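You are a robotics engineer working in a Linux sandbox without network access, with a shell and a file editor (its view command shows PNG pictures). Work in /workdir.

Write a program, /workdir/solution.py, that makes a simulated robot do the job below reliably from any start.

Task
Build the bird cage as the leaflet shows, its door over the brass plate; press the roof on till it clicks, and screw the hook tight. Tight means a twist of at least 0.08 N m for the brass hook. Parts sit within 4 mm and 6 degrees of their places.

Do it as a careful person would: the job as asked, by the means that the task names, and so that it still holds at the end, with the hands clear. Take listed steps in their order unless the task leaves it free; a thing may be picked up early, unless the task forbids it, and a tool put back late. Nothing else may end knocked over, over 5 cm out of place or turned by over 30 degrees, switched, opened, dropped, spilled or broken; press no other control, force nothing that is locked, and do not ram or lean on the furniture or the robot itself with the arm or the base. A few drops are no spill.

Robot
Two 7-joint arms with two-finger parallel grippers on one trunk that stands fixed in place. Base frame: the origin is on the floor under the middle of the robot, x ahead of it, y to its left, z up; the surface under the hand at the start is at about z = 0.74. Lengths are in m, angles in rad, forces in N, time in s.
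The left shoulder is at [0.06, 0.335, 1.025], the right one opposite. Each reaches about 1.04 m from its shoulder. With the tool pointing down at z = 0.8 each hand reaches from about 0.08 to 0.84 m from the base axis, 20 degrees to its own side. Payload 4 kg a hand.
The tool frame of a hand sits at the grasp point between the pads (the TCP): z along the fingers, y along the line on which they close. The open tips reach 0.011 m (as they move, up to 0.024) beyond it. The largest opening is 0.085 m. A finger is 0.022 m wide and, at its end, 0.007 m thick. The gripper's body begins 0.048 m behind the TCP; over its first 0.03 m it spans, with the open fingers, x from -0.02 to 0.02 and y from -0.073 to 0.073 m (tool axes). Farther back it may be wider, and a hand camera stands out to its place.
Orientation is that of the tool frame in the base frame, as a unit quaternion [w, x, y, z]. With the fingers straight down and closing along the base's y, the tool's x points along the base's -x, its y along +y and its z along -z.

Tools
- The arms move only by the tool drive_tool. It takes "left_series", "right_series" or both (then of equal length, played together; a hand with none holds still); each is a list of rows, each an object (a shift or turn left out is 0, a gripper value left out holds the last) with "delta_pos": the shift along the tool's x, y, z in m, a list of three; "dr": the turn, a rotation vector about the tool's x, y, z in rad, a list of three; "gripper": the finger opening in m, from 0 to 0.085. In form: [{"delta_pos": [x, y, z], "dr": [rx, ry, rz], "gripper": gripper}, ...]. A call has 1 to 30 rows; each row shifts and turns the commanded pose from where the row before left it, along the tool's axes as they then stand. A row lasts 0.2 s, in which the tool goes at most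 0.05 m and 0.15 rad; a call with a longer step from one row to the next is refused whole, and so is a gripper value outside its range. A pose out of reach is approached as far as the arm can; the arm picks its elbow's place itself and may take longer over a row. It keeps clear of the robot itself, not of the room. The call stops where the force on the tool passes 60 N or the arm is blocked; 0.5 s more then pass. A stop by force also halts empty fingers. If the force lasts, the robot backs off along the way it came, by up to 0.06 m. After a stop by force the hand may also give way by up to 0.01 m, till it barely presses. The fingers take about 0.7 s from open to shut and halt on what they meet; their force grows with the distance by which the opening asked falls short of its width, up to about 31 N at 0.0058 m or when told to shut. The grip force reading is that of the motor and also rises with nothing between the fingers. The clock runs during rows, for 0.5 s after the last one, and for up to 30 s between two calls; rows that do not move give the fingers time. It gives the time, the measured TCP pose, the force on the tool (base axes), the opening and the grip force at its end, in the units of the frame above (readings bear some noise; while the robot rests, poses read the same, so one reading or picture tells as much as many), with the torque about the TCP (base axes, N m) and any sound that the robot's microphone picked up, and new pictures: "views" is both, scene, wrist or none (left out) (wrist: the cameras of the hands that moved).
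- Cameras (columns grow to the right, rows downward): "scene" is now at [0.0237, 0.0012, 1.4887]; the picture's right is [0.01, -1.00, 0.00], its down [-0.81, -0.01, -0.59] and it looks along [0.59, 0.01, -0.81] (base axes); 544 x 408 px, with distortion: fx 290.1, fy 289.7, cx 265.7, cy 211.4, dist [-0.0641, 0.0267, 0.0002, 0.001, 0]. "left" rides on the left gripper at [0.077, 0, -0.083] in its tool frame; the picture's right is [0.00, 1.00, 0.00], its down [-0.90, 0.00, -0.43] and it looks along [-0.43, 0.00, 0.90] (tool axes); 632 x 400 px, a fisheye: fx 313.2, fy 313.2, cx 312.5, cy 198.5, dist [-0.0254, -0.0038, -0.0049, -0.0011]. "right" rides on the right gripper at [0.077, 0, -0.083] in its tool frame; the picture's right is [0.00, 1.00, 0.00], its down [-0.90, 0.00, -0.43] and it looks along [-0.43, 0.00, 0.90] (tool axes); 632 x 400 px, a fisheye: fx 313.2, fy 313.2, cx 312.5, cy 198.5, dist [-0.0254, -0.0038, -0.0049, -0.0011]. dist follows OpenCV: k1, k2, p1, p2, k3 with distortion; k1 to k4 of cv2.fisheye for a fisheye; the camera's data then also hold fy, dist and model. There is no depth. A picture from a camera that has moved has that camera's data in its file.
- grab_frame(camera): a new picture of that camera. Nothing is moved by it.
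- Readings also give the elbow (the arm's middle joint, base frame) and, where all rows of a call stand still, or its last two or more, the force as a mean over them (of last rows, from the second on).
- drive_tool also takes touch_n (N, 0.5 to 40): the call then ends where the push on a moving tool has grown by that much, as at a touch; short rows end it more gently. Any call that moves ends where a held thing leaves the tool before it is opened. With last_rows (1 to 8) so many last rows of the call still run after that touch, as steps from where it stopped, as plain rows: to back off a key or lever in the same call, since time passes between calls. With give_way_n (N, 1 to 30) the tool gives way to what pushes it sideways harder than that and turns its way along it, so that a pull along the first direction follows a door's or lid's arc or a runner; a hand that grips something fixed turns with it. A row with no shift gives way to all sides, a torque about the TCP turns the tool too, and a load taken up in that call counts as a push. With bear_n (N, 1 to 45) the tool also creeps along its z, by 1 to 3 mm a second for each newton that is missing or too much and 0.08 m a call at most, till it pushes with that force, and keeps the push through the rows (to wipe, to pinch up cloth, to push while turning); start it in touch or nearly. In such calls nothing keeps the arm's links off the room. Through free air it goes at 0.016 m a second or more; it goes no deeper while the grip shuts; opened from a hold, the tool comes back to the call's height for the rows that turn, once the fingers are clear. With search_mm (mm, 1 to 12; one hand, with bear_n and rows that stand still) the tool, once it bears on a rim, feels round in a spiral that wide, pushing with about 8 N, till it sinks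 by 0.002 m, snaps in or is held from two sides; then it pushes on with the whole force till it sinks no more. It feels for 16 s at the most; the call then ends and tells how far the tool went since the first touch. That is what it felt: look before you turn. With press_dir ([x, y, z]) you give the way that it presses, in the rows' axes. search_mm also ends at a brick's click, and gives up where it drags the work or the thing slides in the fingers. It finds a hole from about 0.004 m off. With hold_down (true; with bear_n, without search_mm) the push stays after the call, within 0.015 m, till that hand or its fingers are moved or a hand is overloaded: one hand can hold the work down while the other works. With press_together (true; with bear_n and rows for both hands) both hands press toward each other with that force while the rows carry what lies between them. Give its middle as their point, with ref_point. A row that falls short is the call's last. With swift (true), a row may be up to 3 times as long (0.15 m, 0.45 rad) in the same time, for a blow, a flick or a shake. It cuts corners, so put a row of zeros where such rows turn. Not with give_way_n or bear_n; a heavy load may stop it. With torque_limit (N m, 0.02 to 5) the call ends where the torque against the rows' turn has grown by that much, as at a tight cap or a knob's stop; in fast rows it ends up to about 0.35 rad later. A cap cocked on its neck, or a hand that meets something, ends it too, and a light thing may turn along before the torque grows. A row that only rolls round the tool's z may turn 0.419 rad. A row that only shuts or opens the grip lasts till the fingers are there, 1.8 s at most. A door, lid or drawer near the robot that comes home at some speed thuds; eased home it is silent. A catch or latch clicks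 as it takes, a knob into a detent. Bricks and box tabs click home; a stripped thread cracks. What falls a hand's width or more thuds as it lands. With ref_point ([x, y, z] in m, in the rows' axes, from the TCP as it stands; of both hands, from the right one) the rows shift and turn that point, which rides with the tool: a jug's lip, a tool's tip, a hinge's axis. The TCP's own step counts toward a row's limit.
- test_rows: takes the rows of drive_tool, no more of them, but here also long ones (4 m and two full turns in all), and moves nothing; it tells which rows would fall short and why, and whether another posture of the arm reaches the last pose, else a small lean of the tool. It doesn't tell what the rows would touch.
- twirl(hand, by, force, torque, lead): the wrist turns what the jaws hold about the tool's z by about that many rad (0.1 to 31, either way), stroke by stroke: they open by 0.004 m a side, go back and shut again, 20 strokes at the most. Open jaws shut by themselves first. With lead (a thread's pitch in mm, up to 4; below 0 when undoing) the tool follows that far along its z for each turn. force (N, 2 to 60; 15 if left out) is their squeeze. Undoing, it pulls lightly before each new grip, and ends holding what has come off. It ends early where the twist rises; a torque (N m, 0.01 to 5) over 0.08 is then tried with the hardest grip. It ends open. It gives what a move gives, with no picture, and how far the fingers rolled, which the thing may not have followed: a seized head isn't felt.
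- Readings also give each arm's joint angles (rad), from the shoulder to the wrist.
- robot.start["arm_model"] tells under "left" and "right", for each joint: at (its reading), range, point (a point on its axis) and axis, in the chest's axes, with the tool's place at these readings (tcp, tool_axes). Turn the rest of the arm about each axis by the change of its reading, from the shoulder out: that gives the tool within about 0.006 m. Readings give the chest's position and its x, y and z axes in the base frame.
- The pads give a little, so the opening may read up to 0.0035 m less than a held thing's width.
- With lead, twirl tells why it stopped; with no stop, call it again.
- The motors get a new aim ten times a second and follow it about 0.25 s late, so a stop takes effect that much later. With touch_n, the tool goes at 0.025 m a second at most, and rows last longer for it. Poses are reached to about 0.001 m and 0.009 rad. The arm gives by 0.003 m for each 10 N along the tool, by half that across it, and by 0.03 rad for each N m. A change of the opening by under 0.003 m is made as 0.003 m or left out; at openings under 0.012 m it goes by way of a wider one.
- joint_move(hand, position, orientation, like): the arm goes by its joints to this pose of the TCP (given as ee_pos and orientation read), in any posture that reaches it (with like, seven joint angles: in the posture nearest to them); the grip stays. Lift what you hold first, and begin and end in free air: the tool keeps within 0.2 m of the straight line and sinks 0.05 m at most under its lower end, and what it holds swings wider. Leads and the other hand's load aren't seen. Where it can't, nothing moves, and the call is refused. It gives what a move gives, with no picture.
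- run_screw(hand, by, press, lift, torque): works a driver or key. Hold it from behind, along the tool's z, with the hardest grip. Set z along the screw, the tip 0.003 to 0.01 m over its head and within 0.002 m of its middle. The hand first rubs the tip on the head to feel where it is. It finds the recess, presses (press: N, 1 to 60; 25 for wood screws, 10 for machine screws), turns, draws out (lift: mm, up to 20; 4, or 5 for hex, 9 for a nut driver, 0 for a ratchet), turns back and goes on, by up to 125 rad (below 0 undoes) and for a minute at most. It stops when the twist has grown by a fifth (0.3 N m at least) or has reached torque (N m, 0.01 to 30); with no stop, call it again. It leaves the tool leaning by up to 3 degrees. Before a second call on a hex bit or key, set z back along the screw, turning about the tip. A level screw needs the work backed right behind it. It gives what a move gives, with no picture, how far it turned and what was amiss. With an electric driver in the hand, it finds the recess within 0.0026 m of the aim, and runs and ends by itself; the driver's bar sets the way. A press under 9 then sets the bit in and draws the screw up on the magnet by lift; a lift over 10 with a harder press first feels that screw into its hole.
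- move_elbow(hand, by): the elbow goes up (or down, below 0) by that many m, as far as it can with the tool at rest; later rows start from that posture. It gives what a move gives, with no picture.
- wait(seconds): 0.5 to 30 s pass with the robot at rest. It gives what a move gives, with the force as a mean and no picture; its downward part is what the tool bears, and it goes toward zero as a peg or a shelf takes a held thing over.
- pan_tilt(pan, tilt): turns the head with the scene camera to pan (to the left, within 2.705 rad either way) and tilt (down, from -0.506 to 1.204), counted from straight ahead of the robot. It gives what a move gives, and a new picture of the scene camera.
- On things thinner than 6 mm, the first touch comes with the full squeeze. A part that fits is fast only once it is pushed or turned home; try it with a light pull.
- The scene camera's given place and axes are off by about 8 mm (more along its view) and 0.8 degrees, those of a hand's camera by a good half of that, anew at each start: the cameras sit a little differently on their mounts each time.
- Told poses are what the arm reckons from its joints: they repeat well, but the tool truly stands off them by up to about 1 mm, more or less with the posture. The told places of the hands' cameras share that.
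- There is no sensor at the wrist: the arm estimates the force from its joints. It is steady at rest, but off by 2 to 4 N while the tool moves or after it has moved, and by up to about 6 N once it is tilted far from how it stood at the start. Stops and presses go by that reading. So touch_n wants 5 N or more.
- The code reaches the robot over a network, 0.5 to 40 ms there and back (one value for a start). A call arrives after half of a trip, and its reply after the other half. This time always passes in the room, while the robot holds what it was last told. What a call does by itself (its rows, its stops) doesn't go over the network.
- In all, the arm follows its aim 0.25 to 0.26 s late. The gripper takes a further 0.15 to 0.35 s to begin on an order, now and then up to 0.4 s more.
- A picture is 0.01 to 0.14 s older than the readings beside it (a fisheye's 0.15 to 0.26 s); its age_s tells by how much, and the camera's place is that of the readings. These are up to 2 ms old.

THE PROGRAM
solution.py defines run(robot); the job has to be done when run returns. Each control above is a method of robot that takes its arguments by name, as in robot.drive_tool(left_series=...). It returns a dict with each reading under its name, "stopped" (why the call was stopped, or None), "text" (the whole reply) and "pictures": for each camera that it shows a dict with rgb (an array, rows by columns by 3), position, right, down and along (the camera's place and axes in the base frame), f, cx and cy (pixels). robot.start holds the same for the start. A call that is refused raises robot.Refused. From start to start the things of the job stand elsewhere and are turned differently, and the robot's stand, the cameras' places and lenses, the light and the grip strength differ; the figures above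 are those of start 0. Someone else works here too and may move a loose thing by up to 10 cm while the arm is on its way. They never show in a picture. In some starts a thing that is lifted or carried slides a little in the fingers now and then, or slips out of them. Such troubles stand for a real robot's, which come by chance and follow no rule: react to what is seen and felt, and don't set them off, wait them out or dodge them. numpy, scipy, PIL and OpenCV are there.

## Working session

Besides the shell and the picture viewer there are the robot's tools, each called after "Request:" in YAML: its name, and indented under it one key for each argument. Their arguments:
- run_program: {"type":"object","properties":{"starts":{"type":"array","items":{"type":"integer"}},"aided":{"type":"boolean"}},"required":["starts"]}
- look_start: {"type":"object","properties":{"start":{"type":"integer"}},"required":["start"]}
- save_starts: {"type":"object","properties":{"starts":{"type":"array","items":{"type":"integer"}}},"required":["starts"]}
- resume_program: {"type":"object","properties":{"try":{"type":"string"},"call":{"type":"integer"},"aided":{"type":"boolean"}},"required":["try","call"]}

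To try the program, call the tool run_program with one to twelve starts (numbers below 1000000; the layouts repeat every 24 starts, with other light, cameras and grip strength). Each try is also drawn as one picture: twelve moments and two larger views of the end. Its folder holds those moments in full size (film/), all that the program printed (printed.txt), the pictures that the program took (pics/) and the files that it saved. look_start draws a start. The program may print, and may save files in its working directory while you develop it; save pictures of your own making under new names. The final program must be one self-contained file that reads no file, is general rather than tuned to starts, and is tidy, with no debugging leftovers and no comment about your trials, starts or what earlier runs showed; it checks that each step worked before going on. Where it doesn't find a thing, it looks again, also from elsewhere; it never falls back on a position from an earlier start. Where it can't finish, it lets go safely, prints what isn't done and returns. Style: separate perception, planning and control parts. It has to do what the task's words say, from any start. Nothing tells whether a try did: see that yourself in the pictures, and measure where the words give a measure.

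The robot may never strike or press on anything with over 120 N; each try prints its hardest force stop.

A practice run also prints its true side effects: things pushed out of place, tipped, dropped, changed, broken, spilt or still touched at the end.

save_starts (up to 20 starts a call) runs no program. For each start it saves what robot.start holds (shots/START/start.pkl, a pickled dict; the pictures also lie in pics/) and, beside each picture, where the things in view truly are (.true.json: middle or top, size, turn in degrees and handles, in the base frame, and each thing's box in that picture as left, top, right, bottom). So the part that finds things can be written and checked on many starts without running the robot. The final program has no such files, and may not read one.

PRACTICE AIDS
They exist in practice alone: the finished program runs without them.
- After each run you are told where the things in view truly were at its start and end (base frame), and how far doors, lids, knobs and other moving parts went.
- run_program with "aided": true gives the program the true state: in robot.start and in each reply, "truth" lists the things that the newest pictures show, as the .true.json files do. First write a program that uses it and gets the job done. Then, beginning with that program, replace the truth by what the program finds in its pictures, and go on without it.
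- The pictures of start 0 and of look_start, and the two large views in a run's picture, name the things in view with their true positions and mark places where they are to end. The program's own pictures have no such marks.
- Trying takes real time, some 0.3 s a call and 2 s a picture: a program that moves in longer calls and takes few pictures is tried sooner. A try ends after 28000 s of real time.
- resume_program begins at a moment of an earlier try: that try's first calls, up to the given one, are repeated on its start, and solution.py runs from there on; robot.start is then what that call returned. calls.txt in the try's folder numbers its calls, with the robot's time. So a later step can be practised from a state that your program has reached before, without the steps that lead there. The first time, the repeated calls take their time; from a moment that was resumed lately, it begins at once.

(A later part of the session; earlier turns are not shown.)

```bash
cd /workdir; cat src/20_vision.py; cat dev/debug.py
```

```text
# ======================================================================================
# Perception: pictures, and the fitting of shapes to their edges
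# ======================================================================================

# The hand camera as told, in the tool frame.
MOUNT = shift(0.0772, 0, -0.0832) @ turn("y", -25.45) @ turn("z", 90)


def spread(*mm_and_degrees):
    """How far a pose may be off, along and about its own x, y and z; 0 holds it fixed."""
    return np.array(mm_and_degrees, float) * [MM, MM, MM, DEG, DEG, DEG]


ARM_ERROR = spread(0.7, 0.7, 0.7, 0.12, 0.12, 0.12)
MOUNT_ERROR = spread(3.5, 3.5, 6.5, 0.4, 0.4, 0.4)
NOWHERE = shift(z=-20)      # the pose of what has not been found: out of every sight and way


class Thing:
    """A shape at a pose."""

    def __init__(self, name, shape, pose=NOWHERE):
        self.name, self.shape, self.pose = name, shape, pose


class Group(Thing):
    """Things that are fitted as one body, about a pose of its own."""

    def __init__(self, members, pose):
        self.members = {member: inverse(pose) @ member.pose for member in members}
        solids = [solid._replace(pose=place @ solid.pose)
                  for member, place in self.members.items() for solid in member.shape.solids]
        super().__init__(members[0].name, Shape(solids, members[0].shape.spacing), pose)

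    def commit(self):
        for member, place in self.members.items():
            member.pose = self.pose @ place


class Camera:
    """What is learnt about one camera: its mounting error and its colour cast."""

    def __init__(self, name):
        self.name = name
        self.pose = np.eye(4)
        self.grey = None


class Picture:
    """One picture. Its pose is the error of the arm that carried the camera."""

    def __init__(self, data, camera, opening):
        self.data, self.camera = data, camera
        self.rgb = data["rgb"].astype(np.float32)
        u, _, vt = np.linalg.svd(np.array([data["right"], data["down"], data["along"]]).T)
        self.told = shift(*data["position"])
        self.told[:3, :3] = u @ vt
        self.pose = np.eye(4)
        self.pads = hand_shape(round(opening, 4))

    @property
    def carrier(self):
        return self.told @ self.pose

    @property
    def tool(self):
        return self.carrier @ inverse(MOUNT)

    @property
    def view(self):
        return self.carrier @ self.camera.pose

    def _bent(self, angle):
        """The fisheye lens: how far from the picture's middle an angle of sight falls, in focal lengths."""
        k, square = self.data["dist"], np.minimum(angle, 1.2) ** 2
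        return angle * (1 + square * (k[0] + square * (k[1] + square * (k[2] + square * k[3]))))

    def project(self, points):
        """Pixel positions of points, and which of them lie in the picture."""
        x, y, z = np.moveaxis(apply(inverse(self.view), points), -1, 0)
        data, radius = self.data, np.hypot(x, y) + 1e-12
        angle = np.arctan2(radius, z)
        scale = self._bent(angle) / radius
        pixels = np.stack([data["f"] * x * scale + data["cx"], data["fy"] * y * scale + data["cy"]], -1)
        height, width = self.rgb.shape[:2]
        inside = (angle < 1.02) & (pixels > 3).all(-1) & (pixels < (width - 4, height - 4)).all(-1)
        return pixels, inside

    def rays(self, step):
        """The direction of sight of every step-th pixel, as rows by columns."""
        data = self.data
        v, u = np.mgrid[:self.rgb.shape[0]:step, :self.rgb.shape[1]:step]
        flat = np.dstack([(u - data["cx"]) / data["f"], (v - data["cy"]) / data["fy"]])
        angles = np.linspace(0, 1.2, 100)
        angle = np.interp(np.linalg.norm(flat, axis=2, keepdims=True), self._bent(angles), angles)
        return np.dstack([unit(flat) * np.sin(angle), np.cos(angle)]) @ self.view[:3, :3].T

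    def sample(self, pixels):
        pixels = np.clip(pixels, -10, 2000).astype(np.float32)
        return cv2.remap(self.rgb, pixels, None, cv2.INTER_CUBIC, borderMode=cv2.BORDER_REPLICATE)

    def tones(self, colours):
        """Colours in the terms of MATERIALS. A camera's first picture, a view of the whole table, sets its grey."""
        if self.camera.grey is None:
            self.camera.grey = self._table_grey()
        return raw_tones(colours) - self.camera.grey

    def _table_grey(self):
        x, y = np.meshgrid(np.arange(0.44, 1.0, 0.006), np.arange(-0.58, 0.54, 0.006))
        pixels, inside = self.project(np.dstack([x, y, np.full_like(x, TABLE_Z)]))
        tones = raw_tones(self.sample(pixels))[inside]
        grey = np.array([4.4, -0.15, 0.08], np.float32)
        for width in (0.3, 0.2, 0.12, 0.1):
            alike = abs(tones[:, 1:] - grey[1:]).max(1) < width
            if alike.sum() > 300:
                grey = np.median(tones[alike], 0)
        return grey


def raw_tones(colours):
    r, g, b = np.moveaxis(np.log(np.maximum(colours, 0) + 6), -1, 0)
    return np.stack([0.3 * r + 0.55 * g + 0.15 * b, r - b, g - r], -1)


def likeness(tones, colours):
    """0 to 1: how well tones agree with rows of COLOURS. In shadow, colours say less."""
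    off = (tones - colours[..., :3]) / colours[..., 3:]
    shade = np.maximum(-off[..., 0], 0)
    return np.exp(-0.5 * ((off[..., 0] + 0.6 * shade) ** 2 + (off[..., 1:] ** 2).sum(-1) / (1 + 0.7 * shade ** 2)))


def first_hits(things, eye, rays):
    """Depth, material and face normal of what each ray meets first."""
    depth = np.full(len(rays), 10.0)
    material = np.full(len(rays), MATERIAL["unknown"])
    normal = np.zeros((len(rays), 3))
    for thing in things:
        shape = thing.shape
        start, ways = apply(inverse(thing.pose), eye), rays @ thing.pose[:3, :3] + 1e-12
        a, b = (shape.low - start) / ways, (shape.high - start) / ways
        entry = np.maximum(np.minimum(a, b).max(1), 0)
        near = np.flatnonzero((entry < np.maximum(a, b).min(1)) & (entry < depth))
        if len(near):
            distance, solid, face = shape.cast(start, ways[near])
            hit = distance < depth[near]
            depth[near[hit]] = distance[hit]
            material[near[hit]] = shape.materials[solid[hit]]
            normal[near[hit]] = face[hit] @ thing.pose[:3, :3].T
    return depth, material, normal


class Trace:
    """The edges of one thing that one picture should show, and the evidence across each."""
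    STEP = 0.5
    SHAPE_ERROR = 0.6 * MM

    def __init__(self, picture, thing, scenery, reach, coarse):
        self.picture, self.thing = picture, thing
        self._select(scenery)
        if len(self.points):
            self._scan(reach, np.clip(0.22 / self.distance, 1, 4)[:, None] if coarse else 1)

    def _select(self, scenery):
        picture, pose = self.picture, self.thing.pose
        eye = picture.view[:3, 3]
        local, tangent = self.thing.shape.edges(apply(inverse(pose), eye))
        points, tangent = apply(pose, local), tangent @ pose[:3, :3].T
        across = np.cross(unit(points - eye), tangent)
        keep = picture.project(points)[1] & (np.linalg.norm(across, axis=1) > 0.25)
        local, points, tangent, across = local[keep], points[keep], tangent[keep], unit(across[keep])
        distance = np.linalg.norm(points - eye, axis=1)
        steps = np.array([-1.8, -0.03, 0.03, 1.8])[:, None, None] / picture.data["f"]
        rays = unit(unit(points - eye) + steps * across).reshape(-1, 3)
        depth, material, normal = (a.reshape(4, len(points), *a.shape[1:]) for a in first_hits(scenery, eye, rays))

        def same_face(i, j):
            return (material[i] == material[j]) & (np.linalg.norm(abs(normal[i]) - abs(normal[j]), axis=1) < 0.3)

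        keep = abs(depth[1:3].min(0) - distance) < 1.5 * MM
        keep &= same_face(0, 1) & same_face(2, 3) & ~same_face(1, 2)
        keep &= (material != MATERIAL["hand"]).all(0) & (depth.min(0) > distance - 12 * MM)
        self.points, self.sides = local[keep], material[1:3, keep]
        self.tangent, self.across, self.distance = tangent[keep], across[keep], distance[keep]
        self.grain = np.clip(self.SHAPE_ERROR * picture.data["f"] / self.distance, 1, 2)       # pixels

    def _scan(self, reach, stride):
        """Looks across each edge, as far as reach times stride pixels."""
        picture, points = self.picture, apply(self.thing.pose, self.points)
        self.pixels = picture.project(points)[0]
        along = unit(picture.project(points + 1e-4 * self.tangent)[0] - self.pixels)
        normal = along[:, ::-1] * (1, -1)
        side = picture.project(points + 1e-4 * self.across)[0] - self.pixels
        normal *= np.sign((normal * side).sum(1))[:, None]
        self.normal = normal / stride
        offsets = np.arange(-reach - 2, reach + 2.01, self.STEP)
        lines = self.pixels[:, None] + offsets[:, None] * (normal * stride)[:, None]
        colours = np.mean([picture.sample(lines + k * along[:, None]) for k in (-2, -1, 0, 1, 2)], 0)
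        self.offsets = offsets[4:-4]
        slope = np.linalg.norm(colours[:, 2:] - colours[:, :-2], axis=2)
        before, slope, after = slope[:, 2:-4], slope[:, 3:-3], slope[:, 4:-2]
        peak = (slope >= before) & (slope > after)
        self.places = self.offsets + self.STEP * peak * (after - before) / (2 * (2 * slope - before - after) + 1e-6)
        tones = picture.tones(colours)
        plausible = [0.12 + likeness(tones[:, part], COLOURS[materials][:, None]) ** 0.5
                     for part, materials in zip((slice(1, -7), slice(7, -1)), self.sides)]
        contrast = (slope / (0.14 * colours[:, 4:-4].mean(2) + 6)) ** 2
        self.evidence = peak * contrast / (1 + contrast) * plausible[0] * plausible[1]

    def linearise(self):
        """Where each edge lies across its scan line now, and how that changes as it moves."""
        points = apply(self.thing.pose, self.points)
        moved = points + 1e-5 * np.vstack([np.zeros(3), np.eye(3)])[:, None]
        offsets = ((self.picture.project(moved)[0] - self.pixels) * self.normal).sum(2)
        return points, offsets[0], (offsets[1:] - offsets[0]).T / 1e-5


class Fit:
    """Adjusts the poses of things, cameras and pictures till the shapes' edges meet those seen.

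    free maps each of them to its spread; targets are the things whose edges are used.
    """
    NOISE = 1.0     # pixels; more than one edge point's error, as neighbours err alike

    def __init__(self, pictures, targets, scenery, free, fingers=False):
        self.pictures, self.targets, self.free, self.fingers = pictures, targets, free, fingers
        self.scenery = [thing for thing in scenery if thing not in targets] + targets
        self.prior = {item: item.pose for item in free}
        self.scale = np.concatenate(list(free.values()))
        self.state = np.zeros(len(self.scale))
        self.traces, self.found = [], []
        self.information = np.eye(len(self.scale))

    def _set(self, state):
        self.state = state
        for item, six in zip(self.free, (state * self.scale).reshape(-1, 6)):
            item.pose = self.prior[item] @ twist(six)

    def _trace(self, targets, reach, coarse=False):
        self.traces = []
        for picture in self.pictures:
            hand = [Thing("pads", picture.pads, picture.tool)]
            for thing in targets + (hand if self.fingers else []):
                trace = Trace(picture, thing, self.scenery + hand, reach, coarse and thing in targets)
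                if len(trace.points):
                    self.traces.append(trace)

    def _linearise(self):
        offsets, rows = [], []
        for trace in self.traces:
            picture, riding = trace.picture, trace.thing not in self.targets
            if riding:
                trace.thing.pose = picture.tool
            points, offset, gradient = trace.linearise()
            movers = {trace.thing: (trace.thing.pose, 1), picture.camera: (picture.view, -1)}
            if not riding:
                movers[picture] = (picture.carrier, -1)
            block = np.zeros((len(points), len(self.free), 6))
            for index, item in enumerate(self.free):
                if item in movers:
                    pose, sign = movers[item]
                    axes = (pose @ inverse(item.pose) @ self.prior[item])[:3, :3]
                    block[:, index] = sign * np.c_[gradient @ axes, np.cross(points - pose[:3, 3], gradient) @ axes]
            offsets.append(offset)
            rows.append(block.reshape(len(points), -1) * self.scale)
        return np.concatenate(offsets), np.vstack(rows)

    def search(self, reach=14):
        """Draws many poses from the spreads and narrows down on those with most evidence for the first target."""
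        self._trace(self.targets[:1], reach, coarse=True)
        if not self.traces:
            return self
        offsets, rows = self._linearise()
        evidence = np.vstack([trace.evidence for trace in self.traces])
        some = slice(None, None, len(rows) // 400 + 1)
        offsets, rows, evidence = offsets[some], rows[some], evidence[some]
        chance = np.random.default_rng(0)
        draws = self.state + 1.2 * chance.standard_normal((3000, len(self.state))) * (self.scale > 0)
        draws[0] = self.state
        for blur in (reach / 5, reach / 7, reach / 10, 1.0, 0.7):
            smooth = gaussian_filter1d(evidence, blur / Trace.STEP, axis=1, mode="constant")
            smooth = np.log(0.15 + smooth * 2.5 * blur / Trace.STEP)
            smooth = np.pad(smooth - smooth.mean(1, keepdims=True), ((0, 0), (1, 1)))
            bins = np.rint((offsets + (draws - self.state) @ rows.T + reach) / Trace.STEP).astype(int) + 1
            score = smooth[np.arange(len(rows)), np.clip(bins, 0, smooth.shape[1] - 1)].sum(1)
            best = draws[np.argsort(2 * (draws ** 2).sum(1) - score)[:40]]
            steps = best[chance.integers(40, size=1500)] - best[chance.integers(40, size=1500)]
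            draws = np.vstack([best, best[chance.integers(40, size=1500)] + steps * chance.random((1500, 1))])
        self._set(best[0])
        return self

    def refine(self, widths=(2.0, 1.5, 1.0)):
        """Least squares on the nearest good edges, taken from ever narrower bands."""
        for band in (widths, (0.8, 0.7, 0.6)):
            self._trace(self.targets, math.ceil(4 * band[0]))
            if not self.traces:
                break
            evidence = np.vstack([trace.evidence for trace in self.traces])
            places = np.vstack([trace.places for trace in self.traces])
            grain = np.concatenate([trace.grain for trace in self.traces])
            for width in np.repeat(band, 2):
                offsets, rows = self._linearise()
                misses = places - offsets[:, None]
                weights = evidence * np.exp(-0.5 * (misses / (width * grain[:, None])) ** 2)
                best = np.arange(len(rows)), weights.argmax(1)
                miss, weight = misses[best], weights[best] / self.NOISE ** 2
                self.information = rows.T @ (rows * weight[:, None]) + np.eye(len(self.state))
                self._set(self.state + np.linalg.solve(self.information, rows.T @ (weight * miss) - self.state))
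            hits = (abs(miss) < grain) & (evidence[best] > 0.2)
            self.found = np.split(hits, np.cumsum([len(trace.points) for trace in self.traces])[:-1])
        return self

    def _hits(self, thing, picture=None):
        hits = [found[trace.sides[0] != trace.sides[1]] for trace, found in zip(self.traces, self.found)
                if trace.thing is thing and picture in (None, trace.picture)]
        return np.concatenate(hits + [np.zeros(5, bool)])

    def support(self, thing, picture=None):
        """The share of a thing's edges against other materials that was found where it should be."""
        return self._hits(thing, picture).mean()

    def surplus(self, thing):
        """How many more of those edge points were found in a picture than chance would give."""
        return (self._hits(thing) - 0.45).sum() / len(self.pictures)

    def best_support(self, thing):
        return max(self.support(thing, picture) for picture in self.pictures)




# ---------------------------------------------------------------- development only
import pickle, time, sys, traceback
np.set_printoptions(suppress=True, precision=2, linewidth=200)
_log = open('log.txt', 'w')
def log(*a): print(*a, file=_log, flush=True)
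def mmdeg(T): return untwist(T) / spread(1, 1, 1, 1, 1, 1)
def xyzyaw(T): return 'None' if T is None else '(%.4f %.4f %.4f y%.2f t%.2f)' % (*T[:3, 3], yaw_of(T), tilt_of(T))
_KN = {'time', 'chest position', 'chest axes', 'head pan, tilt', 'truth'}
DEV = {'calls': 0, 'pics': 0, 'truth': {}, 'tag': '', 'things': None}
_call = Rig.call
def _dev_call(self, control, **a):
    DEV['calls'] += 1
    try: r = _call(self, control, **a)
    except Trouble as e: log('   REFUSED', e, {k: np.round(v, 3) for k, v in a.items() if k in ('position', 'orientation', 'like')}); raise
    extra = [l for l in r['text'].split('\n') if l.split(':')[0] not in _KN and not l.startswith(('left_', 'right_', 'picture')) and 'joints allow' not in l]
    if control == 'grab_frame':
        cam = a['camera']; d = dict(r['pictures'][cam]); d['cam'] = cam; d['truth'] = r.get('truth'); d['tag'] = DEV['tag']
        d['state'] = {k: v for k, v in self.readings.items() if k not in ('pictures', 'arm_model', 'truth')}
        if DEV['things']: d['things'] = {t.name: t.pose for t in DEV['things']}
        name = 'p%03d' % DEV['pics']; DEV['pics'] += 1; DEV['last'] = d
        pickle.dump(d, open(name + '.pkl', 'wb')); log('  #%d' % DEV['calls'], name, cam, DEV['tag'])
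    elif control != 'wait':
        for h in ('left', 'right'):
            if a.get('hand') == h or h + '_series' in a:
                opts = {k: v for k, v in a.items() if k not in ('hand', 'position', 'orientation', 'like') and 'series' not in k}
                log('  #%d' % DEV['calls'], h[0], control[:5], len(a.get(h + '_series', [])), opts or '', r[h + '_ee_pos'], 'F', r[h + '_contact_force'], r[h + '_torque'], 'w', r[h + '_gripper_width'],
                    'q', np.array(r[h + '_joint angles']), 'ey %.2f' % r[h + '_elbow'][1], 't', r['time'])
    if extra and control != 'grab_frame': log('      >>', ' | '.join(extra)[:400])
    return r
Rig.call = _dev_call
def snap(arm, tag):
    DEV['tag'] = tag; p = arm.look(); DEV['tag'] = ''; return p
def _wrap(cls, name, before=None, after=None):
    f = getattr(cls, name)
    def g(self, *a, **k):
        if before: before(self, *a, **k)
        t = time.process_time(); r = f(self, *a, **k)
        if after: after(self, r, time.process_time() - t, *a, **k)
        return r
    setattr(cls, name, g)
def _fit_done(fit, r, t, *a, **k):
    if DEV.get('quiet'): return
    out = []
    for item, six in zip(fit.free, (fit.state * fit.scale).reshape(-1, 6)):
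        if not isinstance(item, Picture): out.append('%s %s' % (item.name, np.round(six / spread(1, 1, 1, 1, 1, 1), 1)))
    sup = ' '.join('%s:' % th.name + '/'.join('%.2f' % fit.support(th, p) for p in fit.pictures) for th in fit.targets)
    log('     FIT', sup, '|', ' '.join(out), 'n', sum(len(t.points) for t in fit.traces))
    ims = []
    for P in fit.pictures:
        im = P.data['rgb']; im = np.clip(im * min(2.0, 110 / np.median(im)), 0, 255).astype(np.uint8); im = cv2.resize(im, None, fx=2, fy=2, interpolation=cv2.INTER_CUBIC)
        for tr, f in zip(fit.traces, fit.found):
            if tr.picture is P:
                for p, ok in zip((P.project(apply(tr.thing.pose, tr.points))[0] + .5) * 2 - .5, f): cv2.circle(im, (int(p[0] * 16), int(p[1] * 16)), 16, (0, 255, 0) if ok else (255, 0, 0), -1, cv2.LINE_AA, 4)
        ims.append(im[::-1, ::-1] if P.data['down'][2] > 0 else im)
    DEV['fits'] = DEV.get('fits', 0) + 1
    if len({i.shape for i in ims}) == 1: cv2.imwrite('f%03d_p%03d.jpg' % (DEV['fits'], DEV['pics'] - 1), np.vstack(ims)[:, :, ::-1])
_wrap(Fit, 'refine', after=_fit_done)
for _n in ('run', 'lift', 'take_over', 'carry_over', 'insert', 'put_back', 'check'):
    _wrap(Handling, _n, before=lambda self, *a, _n=_n, **k: (log('==', _n, self.part.name, '%s cost %.1f %s' % (self.arm.side, self.plan.cost, 'RELAY' if self.plan.relay else '') if _n == 'run' else ''), DEV.update(tag=_n + ' ' + self.part.name)))
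_wrap(Job, 'install', before=lambda self, step: dump(self))
_wrap(Job, 'drag_rack', before=lambda self, *a: (log('== drag', xyzyaw(self.scene.rack.pose)), DEV.update(tag='drag')), after=lambda self, r, t, *a: log('     DRAGGED', r, xyzyaw(self.scene.rack.pose)))
_wrap(Crew, 'look_around', before=lambda self, *a: (log('== look_around'), DEV.update(tag='around')))
_wrap(Crew, 'find_again', before=lambda self, *a: (dump(DEV['job']), log('== find_again'), DEV.update(tag='again')))
_wrap(Crew, 'look_about', before=lambda self, *a: (log('== look_about', *a), DEV.update(tag='about')))
_wrap(Scene, 'find_fallen', before=lambda *a: DEV.update(quiet=True), after=lambda self, r, t, thing, pics: (DEV.update(quiet=False), log('     FALLEN', thing.name, r, apply(thing.pose, thing.shape.middle).round(3).tolist(), xyzyaw(thing.pose), self.company(thing)[0].name, '%.1fs' % t)))
_wrap(Scene, 'find', before=lambda *a: DEV.update(quiet=True), after=lambda self, r, t, thing, pics: (DEV.update(quiet=False), log('     FIND', thing.name, len(r), xyzyaw(thing.pose), '%.1fs' % t)))
_wrap(Arm, 'bring', before=lambda self, place, step, *a, **k: log('     BRING', np.round(mmdeg(inverse(place) @ self.load.pose), 2)) if step < 0.01 else 0)
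_wrap(Handling, 'sight', after=lambda self, r, t, *a, **k: log('     HOLD', np.round(mmdeg(self.arm.hold @ self.plan.grip), 1), '%.1fs' % t))
_wrap(Handling, 'lower', after=lambda self, r, t, *a, **k: log('     LOWERED', r, np.round(mmdeg(inverse(self.goal()) @ self.part.pose), 2)))
_wrap(Handling, 'check', after=lambda self, r, t, place: log('     CHECK', self.part.name, np.round(mmdeg(inverse(place()) @ self.part.pose), 2), xyzyaw(self.part.pose)))
_wrap(Job, '__init__', after=lambda self, r, t, robot: DEV.update(things=self.scene.things, job=self))
def _trouble(self, *a): Exception.__init__(self, *a); log('TROUBLE', *a, '#%d' % DEV['calls'])
Trouble.__init__ = _trouble
def dump(job):
    s = job.scene
    st = {'poses': {t.name: t.pose for t in s.things}, 'holders': {h.name: [p.name for p in ps] for h, ps in s.holders.items()}, 'cams': {k: a.camera.pose for k, a in job.crew.arms.items()},
          'grey': {k: a.camera.grey for k, a in job.crew.arms.items()}, 'back': {k: a.way_back for k, a in job.crew.arms.items()}, 'fallen': {t.name: p for t, p in s.fallen.items()}, 'rack_home': job.rack_home, 'left': len(job.steps)}
    pickle.dump(st, open('state_%03d.pkl' % DEV['calls'], 'wb'))
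def restore(job, st):
    s = job.scene; by = {t.name: t for t in s.things}; A = lambda p: None if p is None else np.array(p)
    for n, p in st['poses'].items(): by[n].pose = A(p)
    s.holders = {by[h]: [by[p] for p in ps] for h, ps in st['holders'].items()}
    for k, p in st['cams'].items(): job.crew.arms[k].camera.pose = A(p); job.crew.arms[k].way_back = A(st['back'][k]); job.crew.arms[k].camera.grey = np.array(st['grey'][k], np.float32)
    s.fallen = {by[n]: A(p) for n, p in st.get('fallen', {}).items()}
    job.rack_home = A(st['rack_home']); job.steps = job.steps[len(job.steps) - st['left']:]
```

```bash
cd /workdir; cat dev/e14.py dev/t1.py dev/p3.py dev/b2.py dev/res.py dev/mkres.py dev/sum.sh dev/lg.sh dev/build.py; cat dev/lib.py; ls runs; df -h . | tail -1
```

```text
def run(robot):
    job = Job(robot); crew, s = job.crew, job.scene; crew.clear_hands(); crew.survey()
    seed = int(abs(s.rack.pose[0, 3]) * 1e4) + int(abs(s.rack.pose[1, 3]) * 1e4); rng = np.random.default_rng(seed)
    lay = {0: 0}
    by = {st.part: st for st in job.steps}; F = s.frame.pose
    back, front = grille_seat(F, 180), grille_seat(F, 0)
    for c, side in zip(s.cups, (1, -1)): by[c] = by[c]._replace(seat=lambda side=side: back @ shift(*(RING * (side, 1, 1) + (0, 1, -9.5)) * MM))
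    by[s.door] = by[s.door]._replace(seat=lambda: front @ shift(0, -0.0063, 0.016))
    by[s.hook] = by[s.hook]._replace(seat=lambda: F @ shift(z=POST_TOP + HUB_TOP + THREAD))
    records = []
    def drop(part):
        try:
            if part in s.holders[s.rack] and part is not s.front: job.fetch_rack(by[part])
            H = Handling(crew, by[part]); arm = H.arm
            crew.grasp(arm, part, H.step.grips, H.plan.start_turn @ H.plan.grip, H.plan.joints)
        except Trouble: return
        origin = part.pose; part.pose = part.pose @ H.plan.start_turn; arm.carry(part)
        low, free, high = way_out(arm.side, part.pose, H.plan.grip, H.height); way = line_path(low, free, 0.01) + line_path(free, high, 0.025)
        k = int(rng.integers(6, min(len(way), 11))); rows = []
        for pose in way[:k + 2]:
            step = untwist(inverse(arm.aim) @ pose); arm.aim = pose; rows.append({'delta_pos': step[:3].tolist(), 'dr': step[3:].tolist()})
        rows[k - 1]['gripper'] = H.step.grips.width + 0.004
        arm.load = None; log('== DROP', part.name, k); arm.play(rows); arm.command('wait', seconds=1.5)
        spot = np.r_[(arm.pose @ arm.hold)[:2, 3], TABLE_Z + 0.04]; holder = s.company(part)[0]; s.put_in(part, part); part.pose = origin
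        DEV['tag'] = 'fallen ' + part.name; first = DEV['pics']; dump(job); call = DEV['calls']
        crew.look_about(spot); DEV['tag'] = ''
        records.append(dict(name=part.name, spot=spot, origin=origin, pics=list(range(first, DEV['pics'])), call=call, holder=holder.name)); pickle.dump(records, open('drops.pkl', 'wb'))
        part.pose = NOWHERE
    grilles = [*s.sides, s.back, s.front]; which = WHICH[np.argmin([np.linalg.norm(s.rack.pose[:2, 3] - r) for r in RACKS])]
    drop(s.pan)
    for g in grilles[:which]:
        try: job.install(by[g])
        except Trouble: break
        job.steps = [st for st in job.steps if st.part is not g]
    for part in (grilles[which], *s.cups, s.perch, s.door, s.hook, s.roof): drop(part)
exec(open('/workdir/dev/b2.py').read())
def setup(run,name):
    known=load(f'fallen_{run}.pkl'); r=[r for r in load(rundir(run)+'/drops.pkl') if name in r['name']][0]
    s,cams=state_scene(run,r['call']); part=[t for t in s.things if t.name==r['name']][0]
    for t in s.things:
        if t.name in known and t.pose[2,3]<0: t.pose=known[t.name]
    pose=known[part.name]; a=part.shape.bounds(pose)[0][2]-TABLE_Z; part.pose=raised(pose,-a if a<.004 else 0)
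    for st in leaflet(s):
        if st.part is part: break
        st.part.pose=st.seat()
    return s,part,st,Route(part,st.seat(),st.grips,s.things),[pic(f'{run}/p{p:03d}',cams) for p in r['pics']]
def why(R,side,grips,grip):
    low,free,high=way=R.way_out(side,grip); hand=hand_shape(grips.opening)
    return 'tab %.1f strain %.1f crowd %.1f clear %.1f among %.1f tilt %.0f'%((hand_shape(grips.width).bounds(low)[0][2]-TABLE_Z)/MM,posture(side,way+[low@shift(z=-BACK_OFF)]).strain,R.clutter.crowding([raised(low, z) for z in (0.008, 0.04, 0.08, 0.12)], grips.opening),R.clutter.clearance(hand,[low,low@shift(z=-BACK_OFF)])/MM,hand.room_among(low,R.things)/MM,180-tilt_of(low))
if __name__=='__main__':
  ims=[]
  for run,name,side in (('34s0','side','left'),('34s2','back','left'),('34s0','hook','right'),('34s0','first seed','right')):
    s,part,st,R,P=setup(run,name); print(run,name,xyzyaw(part.pose),R.direct(side) is not None)
    c=centre(part); ims+=[wireframe(p,[part],s.scenery(),c,.35 if 'g' in part.name else .2,px=330) for p in nearest(P,shift(*c),2)]
    H=RELAY_GRIPS[part.shape]; L=[(turn('z',y)@g) for g,_ in H.poses for y in H.turns]; L.sort(key=lambda g:-tilt_of(R.origin@g))
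    for g in L[:5]: print('   relay',why(R,side,H,g))
    if name=='side':
        for g,_ in list(R.ends(side))[::6]: print('   direct',why(R,side,st.grips,g))
  sheet(ims,4)
"""plans for the fallen parts of run 34 and the normal plans"""
exec(open('/workdir/dev/b2.py').read())
for run in sys.argv[1].split(','):
    known=load(f'fallen_{run}.pkl')
    for r in load(rundir(run)+'/drops.pkl'):
        if r['name'] not in known or not re.search(sys.argv[2],r['name']): continue
        s,cams=state_scene(run,r['call']); part=[t for t in s.things if t.name==r['name']][0]
        for t in s.things:
            if t.name in known and t.pose[2,3]<0: t.pose=known[t.name]
        pose=known[part.name]; a=part.shape.bounds(pose)[0][2]-TABLE_Z; part.pose=raised(pose,-a if a<.004 else 0)
        steps=leaflet(s); F=s.frame.pose
        for st in steps:
            if st.part is part: break
            st.part.pose=st.seat()
        t0=time.time(); R=Route(part,st.seat(),st.grips,s.things); near='left' if part.pose[1,3]>-.02 else 'right'; far='left' if near=='right' else 'right'
        out=[]
        for k,f in (('near',lambda:R.direct(near)),('far',lambda:R.direct(far)),('relay',lambda:R.relayed(near,far)),('relay2',lambda:R.relayed(far,near))):
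            t0=time.time(); p=f(); out.append('%s %s %.0fs'%(k,'-' if p is None else '%.1f'%p.cost,time.time()-t0))
            if p: break
        print(run,part.name[:12],centre(part).round(3).tolist(),'tilt %.0f'%tilt_of(part.pose),' | '.join(out),flush=True)
"""benchmark: fallen parts"""
exec(open('/workdir/dev/lib.py').read())
import time,re
KEY={'floor pan':'floor pan','side grille':'side grille','back grille':'back grille','front grille':'front grille','seed cup':'seed cup','perch':'wooden perch','sliding door':'sliding door','hook':'brass hook','roof':'cage roof'}
def case(run,name):
    d=rundir(run); r=[r for r in load(d+'/drops.pkl') if name in r['name']][0]
    s,cams=state_scene(run,r['call']); part=[t for t in s.things if t.name==r['name']][0]
    P=[pic(f'{run}/p{p:03d}',cams) for p in r['pics']]
    key=[v for k,v in KEY.items() if k in r['name']][0]
    T={(tuple(t['centre']),t['tilt']) for p in r['pics'] for t in load(f'{d}/p{p:03d}.pkl')['truth'] if t['name']==key}
    return s,part,P,r,sorted(T,key=lambda t:np.linalg.norm(np.array(t[0][:2])-r['spot'][:2]))
def centre(t,pose=None): return apply(t.pose if pose is None else pose,(t.shape.low+t.shape.high)/2)
_run0 = Job.run
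def _resumed(self):
    restore(self, ST); self.crew.clear_hands = lambda: None; self.crew.survey = lambda: None; _run0(self)
Job.run = _resumed
"""mkres.py run call -> dev/_st.py with ST = state"""
import sys,glob,pickle,numpy as np
from rd import rundir
st=pickle.load(open(rundir(sys.argv[1])+'/state_%03d.pkl'%int(sys.argv[2]),'rb'))
def c(x):
    if isinstance(x,dict): return {k:c(v) for k,v in x.items()}
    if isinstance(x,np.ndarray): return x.tolist()
    return x
open('/workdir/dev/_st.py','w').write('ST = '+repr(c(st))+'\n')
#!/bin/bash
# sum.sh RUN: key lines for each start
for d in $(ls -d /workdir/runs/$(printf %03d $1)_* | sort -V); do echo "=== $(basename $d)"; grep -E "${2:-TROUBLE|== run|CHECK|LOWERED F|DRAGGED|REFUSED|heard|Traceback}" $d/log.txt | sed -E 's/ +/ /g' | cut -c1-${3:-150}; done
#!/bin/bash
# lg.sh RUN[sSTART] [from-pattern] [width]: compact log
r=${1%%s*}; s='*'; [[ $1 == *s* ]] && s=start${1##*s}
f=$(ls -d /workdir/runs/$(printf %03d $r)_$s)/log.txt
sed -E 's/ q \[[^]]*\]//; s/ +/ /g' $f | awk -v p="$2" 'p==""||s||$0~p{s=1;print}' | grep -v ' p[0-9][0-9][0-9] ' | cut -c1-${3:-170}
"""build.py [final | experiment.py ...]"""
import glob,sys
s=''.join(open(f).read() for f in sorted(glob.glob('/workdir/src/*.py'))).rstrip()+'\n'
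if sys.argv[1:]!=['final']:
    s+=open('/workdir/dev/debug.py').read()
    for f in sys.argv[1:]: s+='\n'+open(f).read()
compile(s,'solution.py','exec'); open('/workdir/solution.py','w').write(s); print(len(s.splitlines()),'lines')
import glob,pickle,sys,os
for _f in sorted(glob.glob('/workdir/src/*.py')): exec(compile(open(_f).read(),_f,'exec'))
np.set_printoptions(suppress=True,precision=2,linewidth=170)
def load(p): return pickle.load(open(p,'rb'))
def path(p):
    if p.endswith('.pkl'): return p
    r,n=p.split('/'); r,st=(r.split('s')+['*'])[:2]; return glob.glob(f'/workdir/runs/{int(r):03d}_start{st}/{n}.pkl')[0]
def pic(p,cams):
    d=load(path(p)); h=d['cam']; P=Picture(d,cams[h],d['state'].get(h+'_gripper_width')); P.name=p; return P
def save(p,im): cv2.imwrite(p,np.ascontiguousarray(im[:,:,::-1]))
def sheet(ims,n=3,p='/workdir/pics/v.png'):
    H=max(i.shape[0] for i in ims);W=max(i.shape[1] for i in ims)
    ims=[np.pad(i,((0,H-i.shape[0]+2),(0,W-i.shape[1]+2),(0,0))) for i in ims]
    while len(ims)%n: ims.append(ims[0]*0)
    save(p,np.vstack([np.hstack(ims[i:i+n]) for i in range(0,len(ims),n)]))
def overlay(fit,P,s=2,crop=None,size=None,only=None):
    tr=[(t,f) for t,f in zip(fit.traces,fit.found) if t.picture is P]
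    im=P.data['rgb']; g=min(2.0,110/np.median(im)); im=np.clip(im*g,0,255).astype(np.uint8)
    x0=y0=0
    if crop:
        px=np.vstack([t.pixels for t,f in tr if only is None or t.thing in only] or [np.array([[0,0],[631,399]])]); lo=np.maximum(px.min(0)-12,0).astype(int); hi=(px.max(0)+12).astype(int)
        x0,y0=lo; im=im[y0:hi[1],x0:hi[0]]; s=min(size/max(im.shape[:2]),6)
    im=cv2.resize(im,None,fx=s,fy=s,interpolation=cv2.INTER_CUBIC)
    for t,f in tr:
        px=(P.project(apply(t.thing.pose,t.points))[0]-(x0,y0)+0.5)*s-0.5
        for p,ok in zip(px,f): cv2.circle(im,(int(p[0]*16),int(p[1]*16)),16,(0,255,0) if ok else (255,0,0),-1,cv2.LINE_AA,4)
    return im[::-1,::-1].copy() if P.pads is not None else im
def mmdeg(T): return untwist(T)/spread(1,1,1,1,1,1)
def grid(P,T,w,h,px=500,step=10,o2=(0,0),plane='xy',off=0,label='',gain=None):
    """rectified view of a plane of pose T (mm)"""
    res=w/px; U,V=np.meshgrid(o2[0]-w/2+np.arange(px)*res,o2[1]+h/2-np.arange(int(h/res))*res)
    L=np.full(U.shape+(3,),float(off)); L[...,'xyz'.index(plane[0])]=U; L[...,'xyz'.index(plane[1])]=V
    im=P.sample(P.project(apply(T,L*MM))[0]); im=np.clip(im*(gain or min(2.5,120/np.median(im))),0,255).astype(np.uint8); H=im.shape[0]
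    us=np.arange(np.ceil((o2[0]-w/2)/step),(o2[0]+w/2)/step)*step; vs=np.arange(np.ceil((o2[1]-h/2)/step),(o2[1]+h/2)/step)*step
    k=max(1,int(np.ceil(30*res/step)))
    for u in us:
        X=int(round((u-o2[0]+w/2)/res))
        if round(u/step)%k==0: cv2.putText(im,'%d'%u,(X-10,H-4),0,0.36,(255,255,0),1)
        for v in vs: cv2.drawMarker(im,(X,int(round((h/2-(v-o2[1]))/res))),(0,255,255),cv2.MARKER_CROSS,4,1)
    for v in vs: cv2.putText(im,'%d'%v,(1,int(round((h/2-(v-o2[1]))/res))+4),0,0.36,(255,255,0),1)
    cv2.putText(im,label,(40,14),0,0.5,(255,255,255),1)
    return im

from scipy.spatial import cKDTree
def dimfit(pics,items,scenery,free,fingers=False,rounds=4,widths=(2.0,1.5,1.0),sig=2.0,fixed=(),show=True):
    """items: list of (things, builder, dims dict). Fits dims with poses."""
    targets=[t for th,_,_ in items for t in th]
    fit=Fit(pics,targets,scenery,free,fingers)
    keys=[(i,k) for i,(_,_,d) in enumerate(items) for k in d if k not in fixed]
    d0={ik:items[ik[0]][2][ik[1]] for ik in keys}
    for r in range(rounds):
        for th,b,d in items:
            s=b(**d)
            for t in th: t.shape=s
        band=widths if r<rounds-2 else (1.0,0.8,0.7)
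        fit._trace(math.ceil(3*band[0]))
        pert={ik:items[ik[0]][1](**{**items[ik[0]][2],ik[1]:items[ik[0]][2][ik[1]]+1e-5}) for ik in keys}
        JD=[]
        for tr in fit.traces:
            J=np.zeros((len(tr.points),len(keys)))
            if tr.thing in targets:
                eye=apply(inverse(tr.thing.pose),tr.picture.view[:3,3]); E=tr.thing.shape.edges(eye)[0]
                idx=cKDTree(E).query(tr.points)[1]; g=tr.linearise()[2]@tr.thing.pose[:3,:3]
                for j,ik in enumerate(keys):
                    if tr.thing in items[ik[0]][0]:
                        E2=pert[ik].edges(eye)[0]
                        if len(E2)!=len(E): continue
                        J[:,j]=(((E2-E)[idx]/1e-5)*g).sum(1)
            JD.append(J)
        JD=np.vstack(JD)*sig
        ev=np.vstack([t.evidence for t in fit.traces]); pl=np.vstack([t.places for t in fit.traces])
        x0=np.array([(items[i][2][k]-d0[i,k])/sig for i,k in keys]); x=x0.copy(); n=len(fit.state)
        for w in np.repeat(band,2):
            off,rows=fit._linearise(); off=off+JD@(x-x0); A=np.c_[rows,JD]
            ms=pl-off[:,None]; W=ev*np.exp(-0.5*(ms/w)**2); best=np.arange(len(A)),W.argmax(1); m,wt=ms[best],W[best]
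            H=A.T@(A*wt[:,None])+np.eye(A.shape[1]); st=np.r_[fit.state,x]; st=st+np.linalg.solve(H,A.T@(wt*m)-st)
            fit._set(st[:n]); x=st[n:]
        for (i,k),v in zip(keys,x): items[i][2][k]=d0[i,k]+v*sig
    sd=np.sqrt(np.diag(np.linalg.inv(H)))[n:]*sig
    for th,b,d in items:
        s=b(**d)
        for t in th: t.shape=s
    if show: print(' '.join(f'{k}={items[i][2][k]:.1f}({s:.1f})' for (i,k),s in zip(keys,sd)),' rms',np.sqrt((wt*m*m).sum()/wt.sum()).round(2))
    return fit.refine((1.0,0.8))
def wireframe(P,things,scenery,centre,size,px=440,gain=None,draw=True,label=''):
    """a zoomed virtual pinhole view at centre (size m wide) with the model's visible edges"""
    eye=P.view[:3,3]; z=unit(np.array(centre)-eye); x=unit(np.cross(z,UP if abs(z[2])<.97 else [1,0,0])); y=np.cross(z,x); D=np.linalg.norm(centre-eye)
    U,V=np.meshgrid(*[(np.arange(px)-px/2)*size/px]*2)
    im=P.sample(P.project(np.array(centre)+U[...,None]*x+V[...,None]*y)[0]); im=np.clip(im*(gain or min(3,115/np.median(im))),0,255).astype(np.uint8)
    for t in things if draw else []:
        s=Shape(t.shape.solids,size/MM/70); pts=apply(t.pose,s.edges(apply(inverse(t.pose),eye))[0]); r=pts-eye
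        uv=np.c_[r@x,r@y]/(r@z)[:,None]*D*px/size+px/2; k=((uv>0)&(uv<px)).all(1); r,uv=r[k],uv[k]
        if not len(r): continue
        dep=first_hits(list({*scenery,t}),eye,unit(r))[0]
        for p in uv[dep>np.linalg.norm(r,axis=1)-0.0004]: cv2.circle(im,(int(p[0]*16),int(p[1]*16)),10,(0,255,255),-1,cv2.LINE_AA,4)
    cv2.putText(im,label or P.name,(4,14),0,0.45,(255,255,0),1)
    return im
def show(names,n=3,s=1.0,gain=None):
    ims=[]
    for nm in names:
        d=load(path(nm)); im=d['rgb']; g=gain or min(2.0,110/np.median(im)); im=np.clip(im*g,0,255).astype(np.uint8)
        if d['down'][2]>0: im=im[::-1,::-1]
        im=cv2.resize(im,None,fx=s,fy=s,interpolation=cv2.INTER_CUBIC); cv2.putText(im,nm+' '+d.get('tag',''),(4,14),0,0.5,(255,255,0),1); ims.append(im)
    sheet(ims,n)
def cams0():
    cams={h:Camera(h) for h in('left','right')}
    cams['left'].pose=twist(spread(2.8,2.2,-1.8,-.48,-.54,0)); cams['right'].pose=twist(spread(-.5,-6,-2.8,-.36,.1,.32)); return cams
def toolpose(nm,h):
    s=load(path(nm))['state']; T=shift(*s[h+'_ee_pos']); T[:3,:3]=Rotation.from_quat(np.roll(s[h+'_orientation'],-1)).as_matrix(); return T
def scene_at(nm,cams=None):
    """Scene with the poses believed when the picture was taken"""
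    s=Scene(); d=load(path(nm))
    for t in s.things: t.pose=d['things'][t.name]
    return s
exec(open('/workdir/dev/truth.py').read())
def by_key(s): return dict(frame=s.frame, pan=s.pan, rack=s.rack, front=s.front, side1=s.sides[0], side2=s.sides[1], back=s.back, cup1=s.cups[0], cup2=s.cups[1], perch=s.perch, pholder=s.perch_holder, door=s.door, dholder=s.door_holder, roof=s.roof, hook=s.hook)
def shot_scene(n):
    W=truth_things(shot_truth(n)); s=Scene()
    for k,t in by_key(s).items(): t.pose=W[k].pose
    return s
def shot_pic(n,h):
    st=load(f'/workdir/shots/{n}/start.pkl'); cam=Camera(h); P=Picture(st['pictures'][h],cam,st.get(h+'_gripper_width')); P.name=f's{n}{h[0]}'
    if h!='scene': Fit([P],[],[],{cam:MOUNT_ERROR},True).search(40).search(24).search(10).refine()
    return P
def material_samples(P,s,out):
    pts=np.vstack([apply(t.pose,t.shape.cloud) for t in s.things]+[np.c_[np.random.rand(3000,2)*(.6,1.1)+(.44,-.57),np.full(3000,.74)]]); eye=P.view[:3,3]
    pts=pts+np.random.randn(*pts.shape)*.004; px,ins=P.project(pts); pts,px=pts[ins],px[ins]; r=unit(pts-eye)
    sc=s.scenery()+([Thing('h',P.pads,P.tool)] if P.pads else [])
    d,m,_=first_hits(sc,eye,r); ok=np.ones(len(r),bool); a=unit(np.cross(r,[.3,.2,1])); b=np.cross(r,a)
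    for v in(a,-a,b,-b): ok&=first_hits(sc,eye,unit(r+v*1.8/313))[1]==m
    T=P.tones(P.sample(px[None])[0])
    for k,i in MATERIAL.items():
        if (ok&(m==i)).sum()>8: out.setdefault(k,[]).append((P.name,T[ok&(m==i)]))
def cams0():
    cams={h:Camera(h) for h in('left','right')}
    for h,p in load('/workdir/dev/cams0.pkl').items(): cams[h].pose=p
    return cams
from rd import rundir
def state_scene(run,call=None):
    """Scene and cameras from the last state dump at or before call"""
    fs=sorted(glob.glob(rundir(run)+'/state_*.pkl'),key=lambda f:int(f.split('_')[-1][:-4])); fs=[f for f in fs if call is None or int(f.split('_')[-1][:-4])<=call]
    st=load(fs[-1]); s=Scene(); by={t.name:t for t in s.things}
    def orth(p):
        if p is None: return None
        p=np.array(p); u,_,v=np.linalg.svd(p[:3,:3]); p[:3,:3]=u@v; return p
    for n,p in st['poses'].items(): by[n].pose=orth(p)
    s.holders={by[h]:[by[p] for p in ps] for h,ps in st['holders'].items()}
    cams={h:Camera(h) for h in('left','right')}
    for k,p in st['cams'].items(): cams[k].pose=p
    for k,n in (('left',0),('right',2)):
        if 'grey' in st: cams[k].grey=st['grey'][k]
        else: cams[k].grey=pic(f'{run}/p{n:03d}',cams)._table_grey()
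    return s,cams
def xyzyaw(T): return 'None' if T is None else '(%.4f %.4f %.4f y%.2f t%.2f)' % (*T[:3, 3], yaw_of(T), tilt_of(T))
FITS=[]
_ref=Fit.refine
def _r(self,*a,**k):
    r=_ref(self,*a,**k); FITS.append(self); self.poses={t:t.pose for t in self.targets}
    if VERBOSE: print('  FIT',' '.join('%s %s:'%(t.name,xyzyaw(t.pose))+'/'.join('%.2f'%self.support(t,p) for p in self.pictures) for t in self.targets),'n',sum(len(t.points) for t in self.traces))
    return r
Fit.refine=_r; VERBOSE=False
def fitpics(fit,**k):
    for t,p in fit.poses.items(): t.pose=p
    return [overlay(fit,P,**k) for P in fit.pictures]
002_start1
003_start0
004_start0
005_start0
006_start0
007_start0
008_start0
009_start0
010_start0
011_start0
012_start0
013_start0
014_start0
015_start0
016_start0
017_start0
018_start0
019_start0
020_start0
021_start0
022_start0
022_start1
022_start10
022_start11
022_start2
022_start3
022_start4
022_start5
022_start6
022_start7
022_start8
022_start9
023_start0
023_start1
023_start10
023_start11
023_start2
023_start3
023_start4
023_start5
023_start6
023_start7
023_start8
023_start9
024_start0
025_start0
026_start0
027_start0
028_start0
028_start1
029_start0
030_start2
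030_start3
030_start4
030_start5
030_start6
030_start7
030_start8
030_start9
031_start0
032_start0
033_start10
033_start11
033_start2
033_start3
033_start4
033_start6
033_start7
033_start9
034_start0
034_start1
034_start2
034_start3
034_start5
034_start6
034_start7
034_start8
/dev/vda        252G  8.1G   74G  10% /
```

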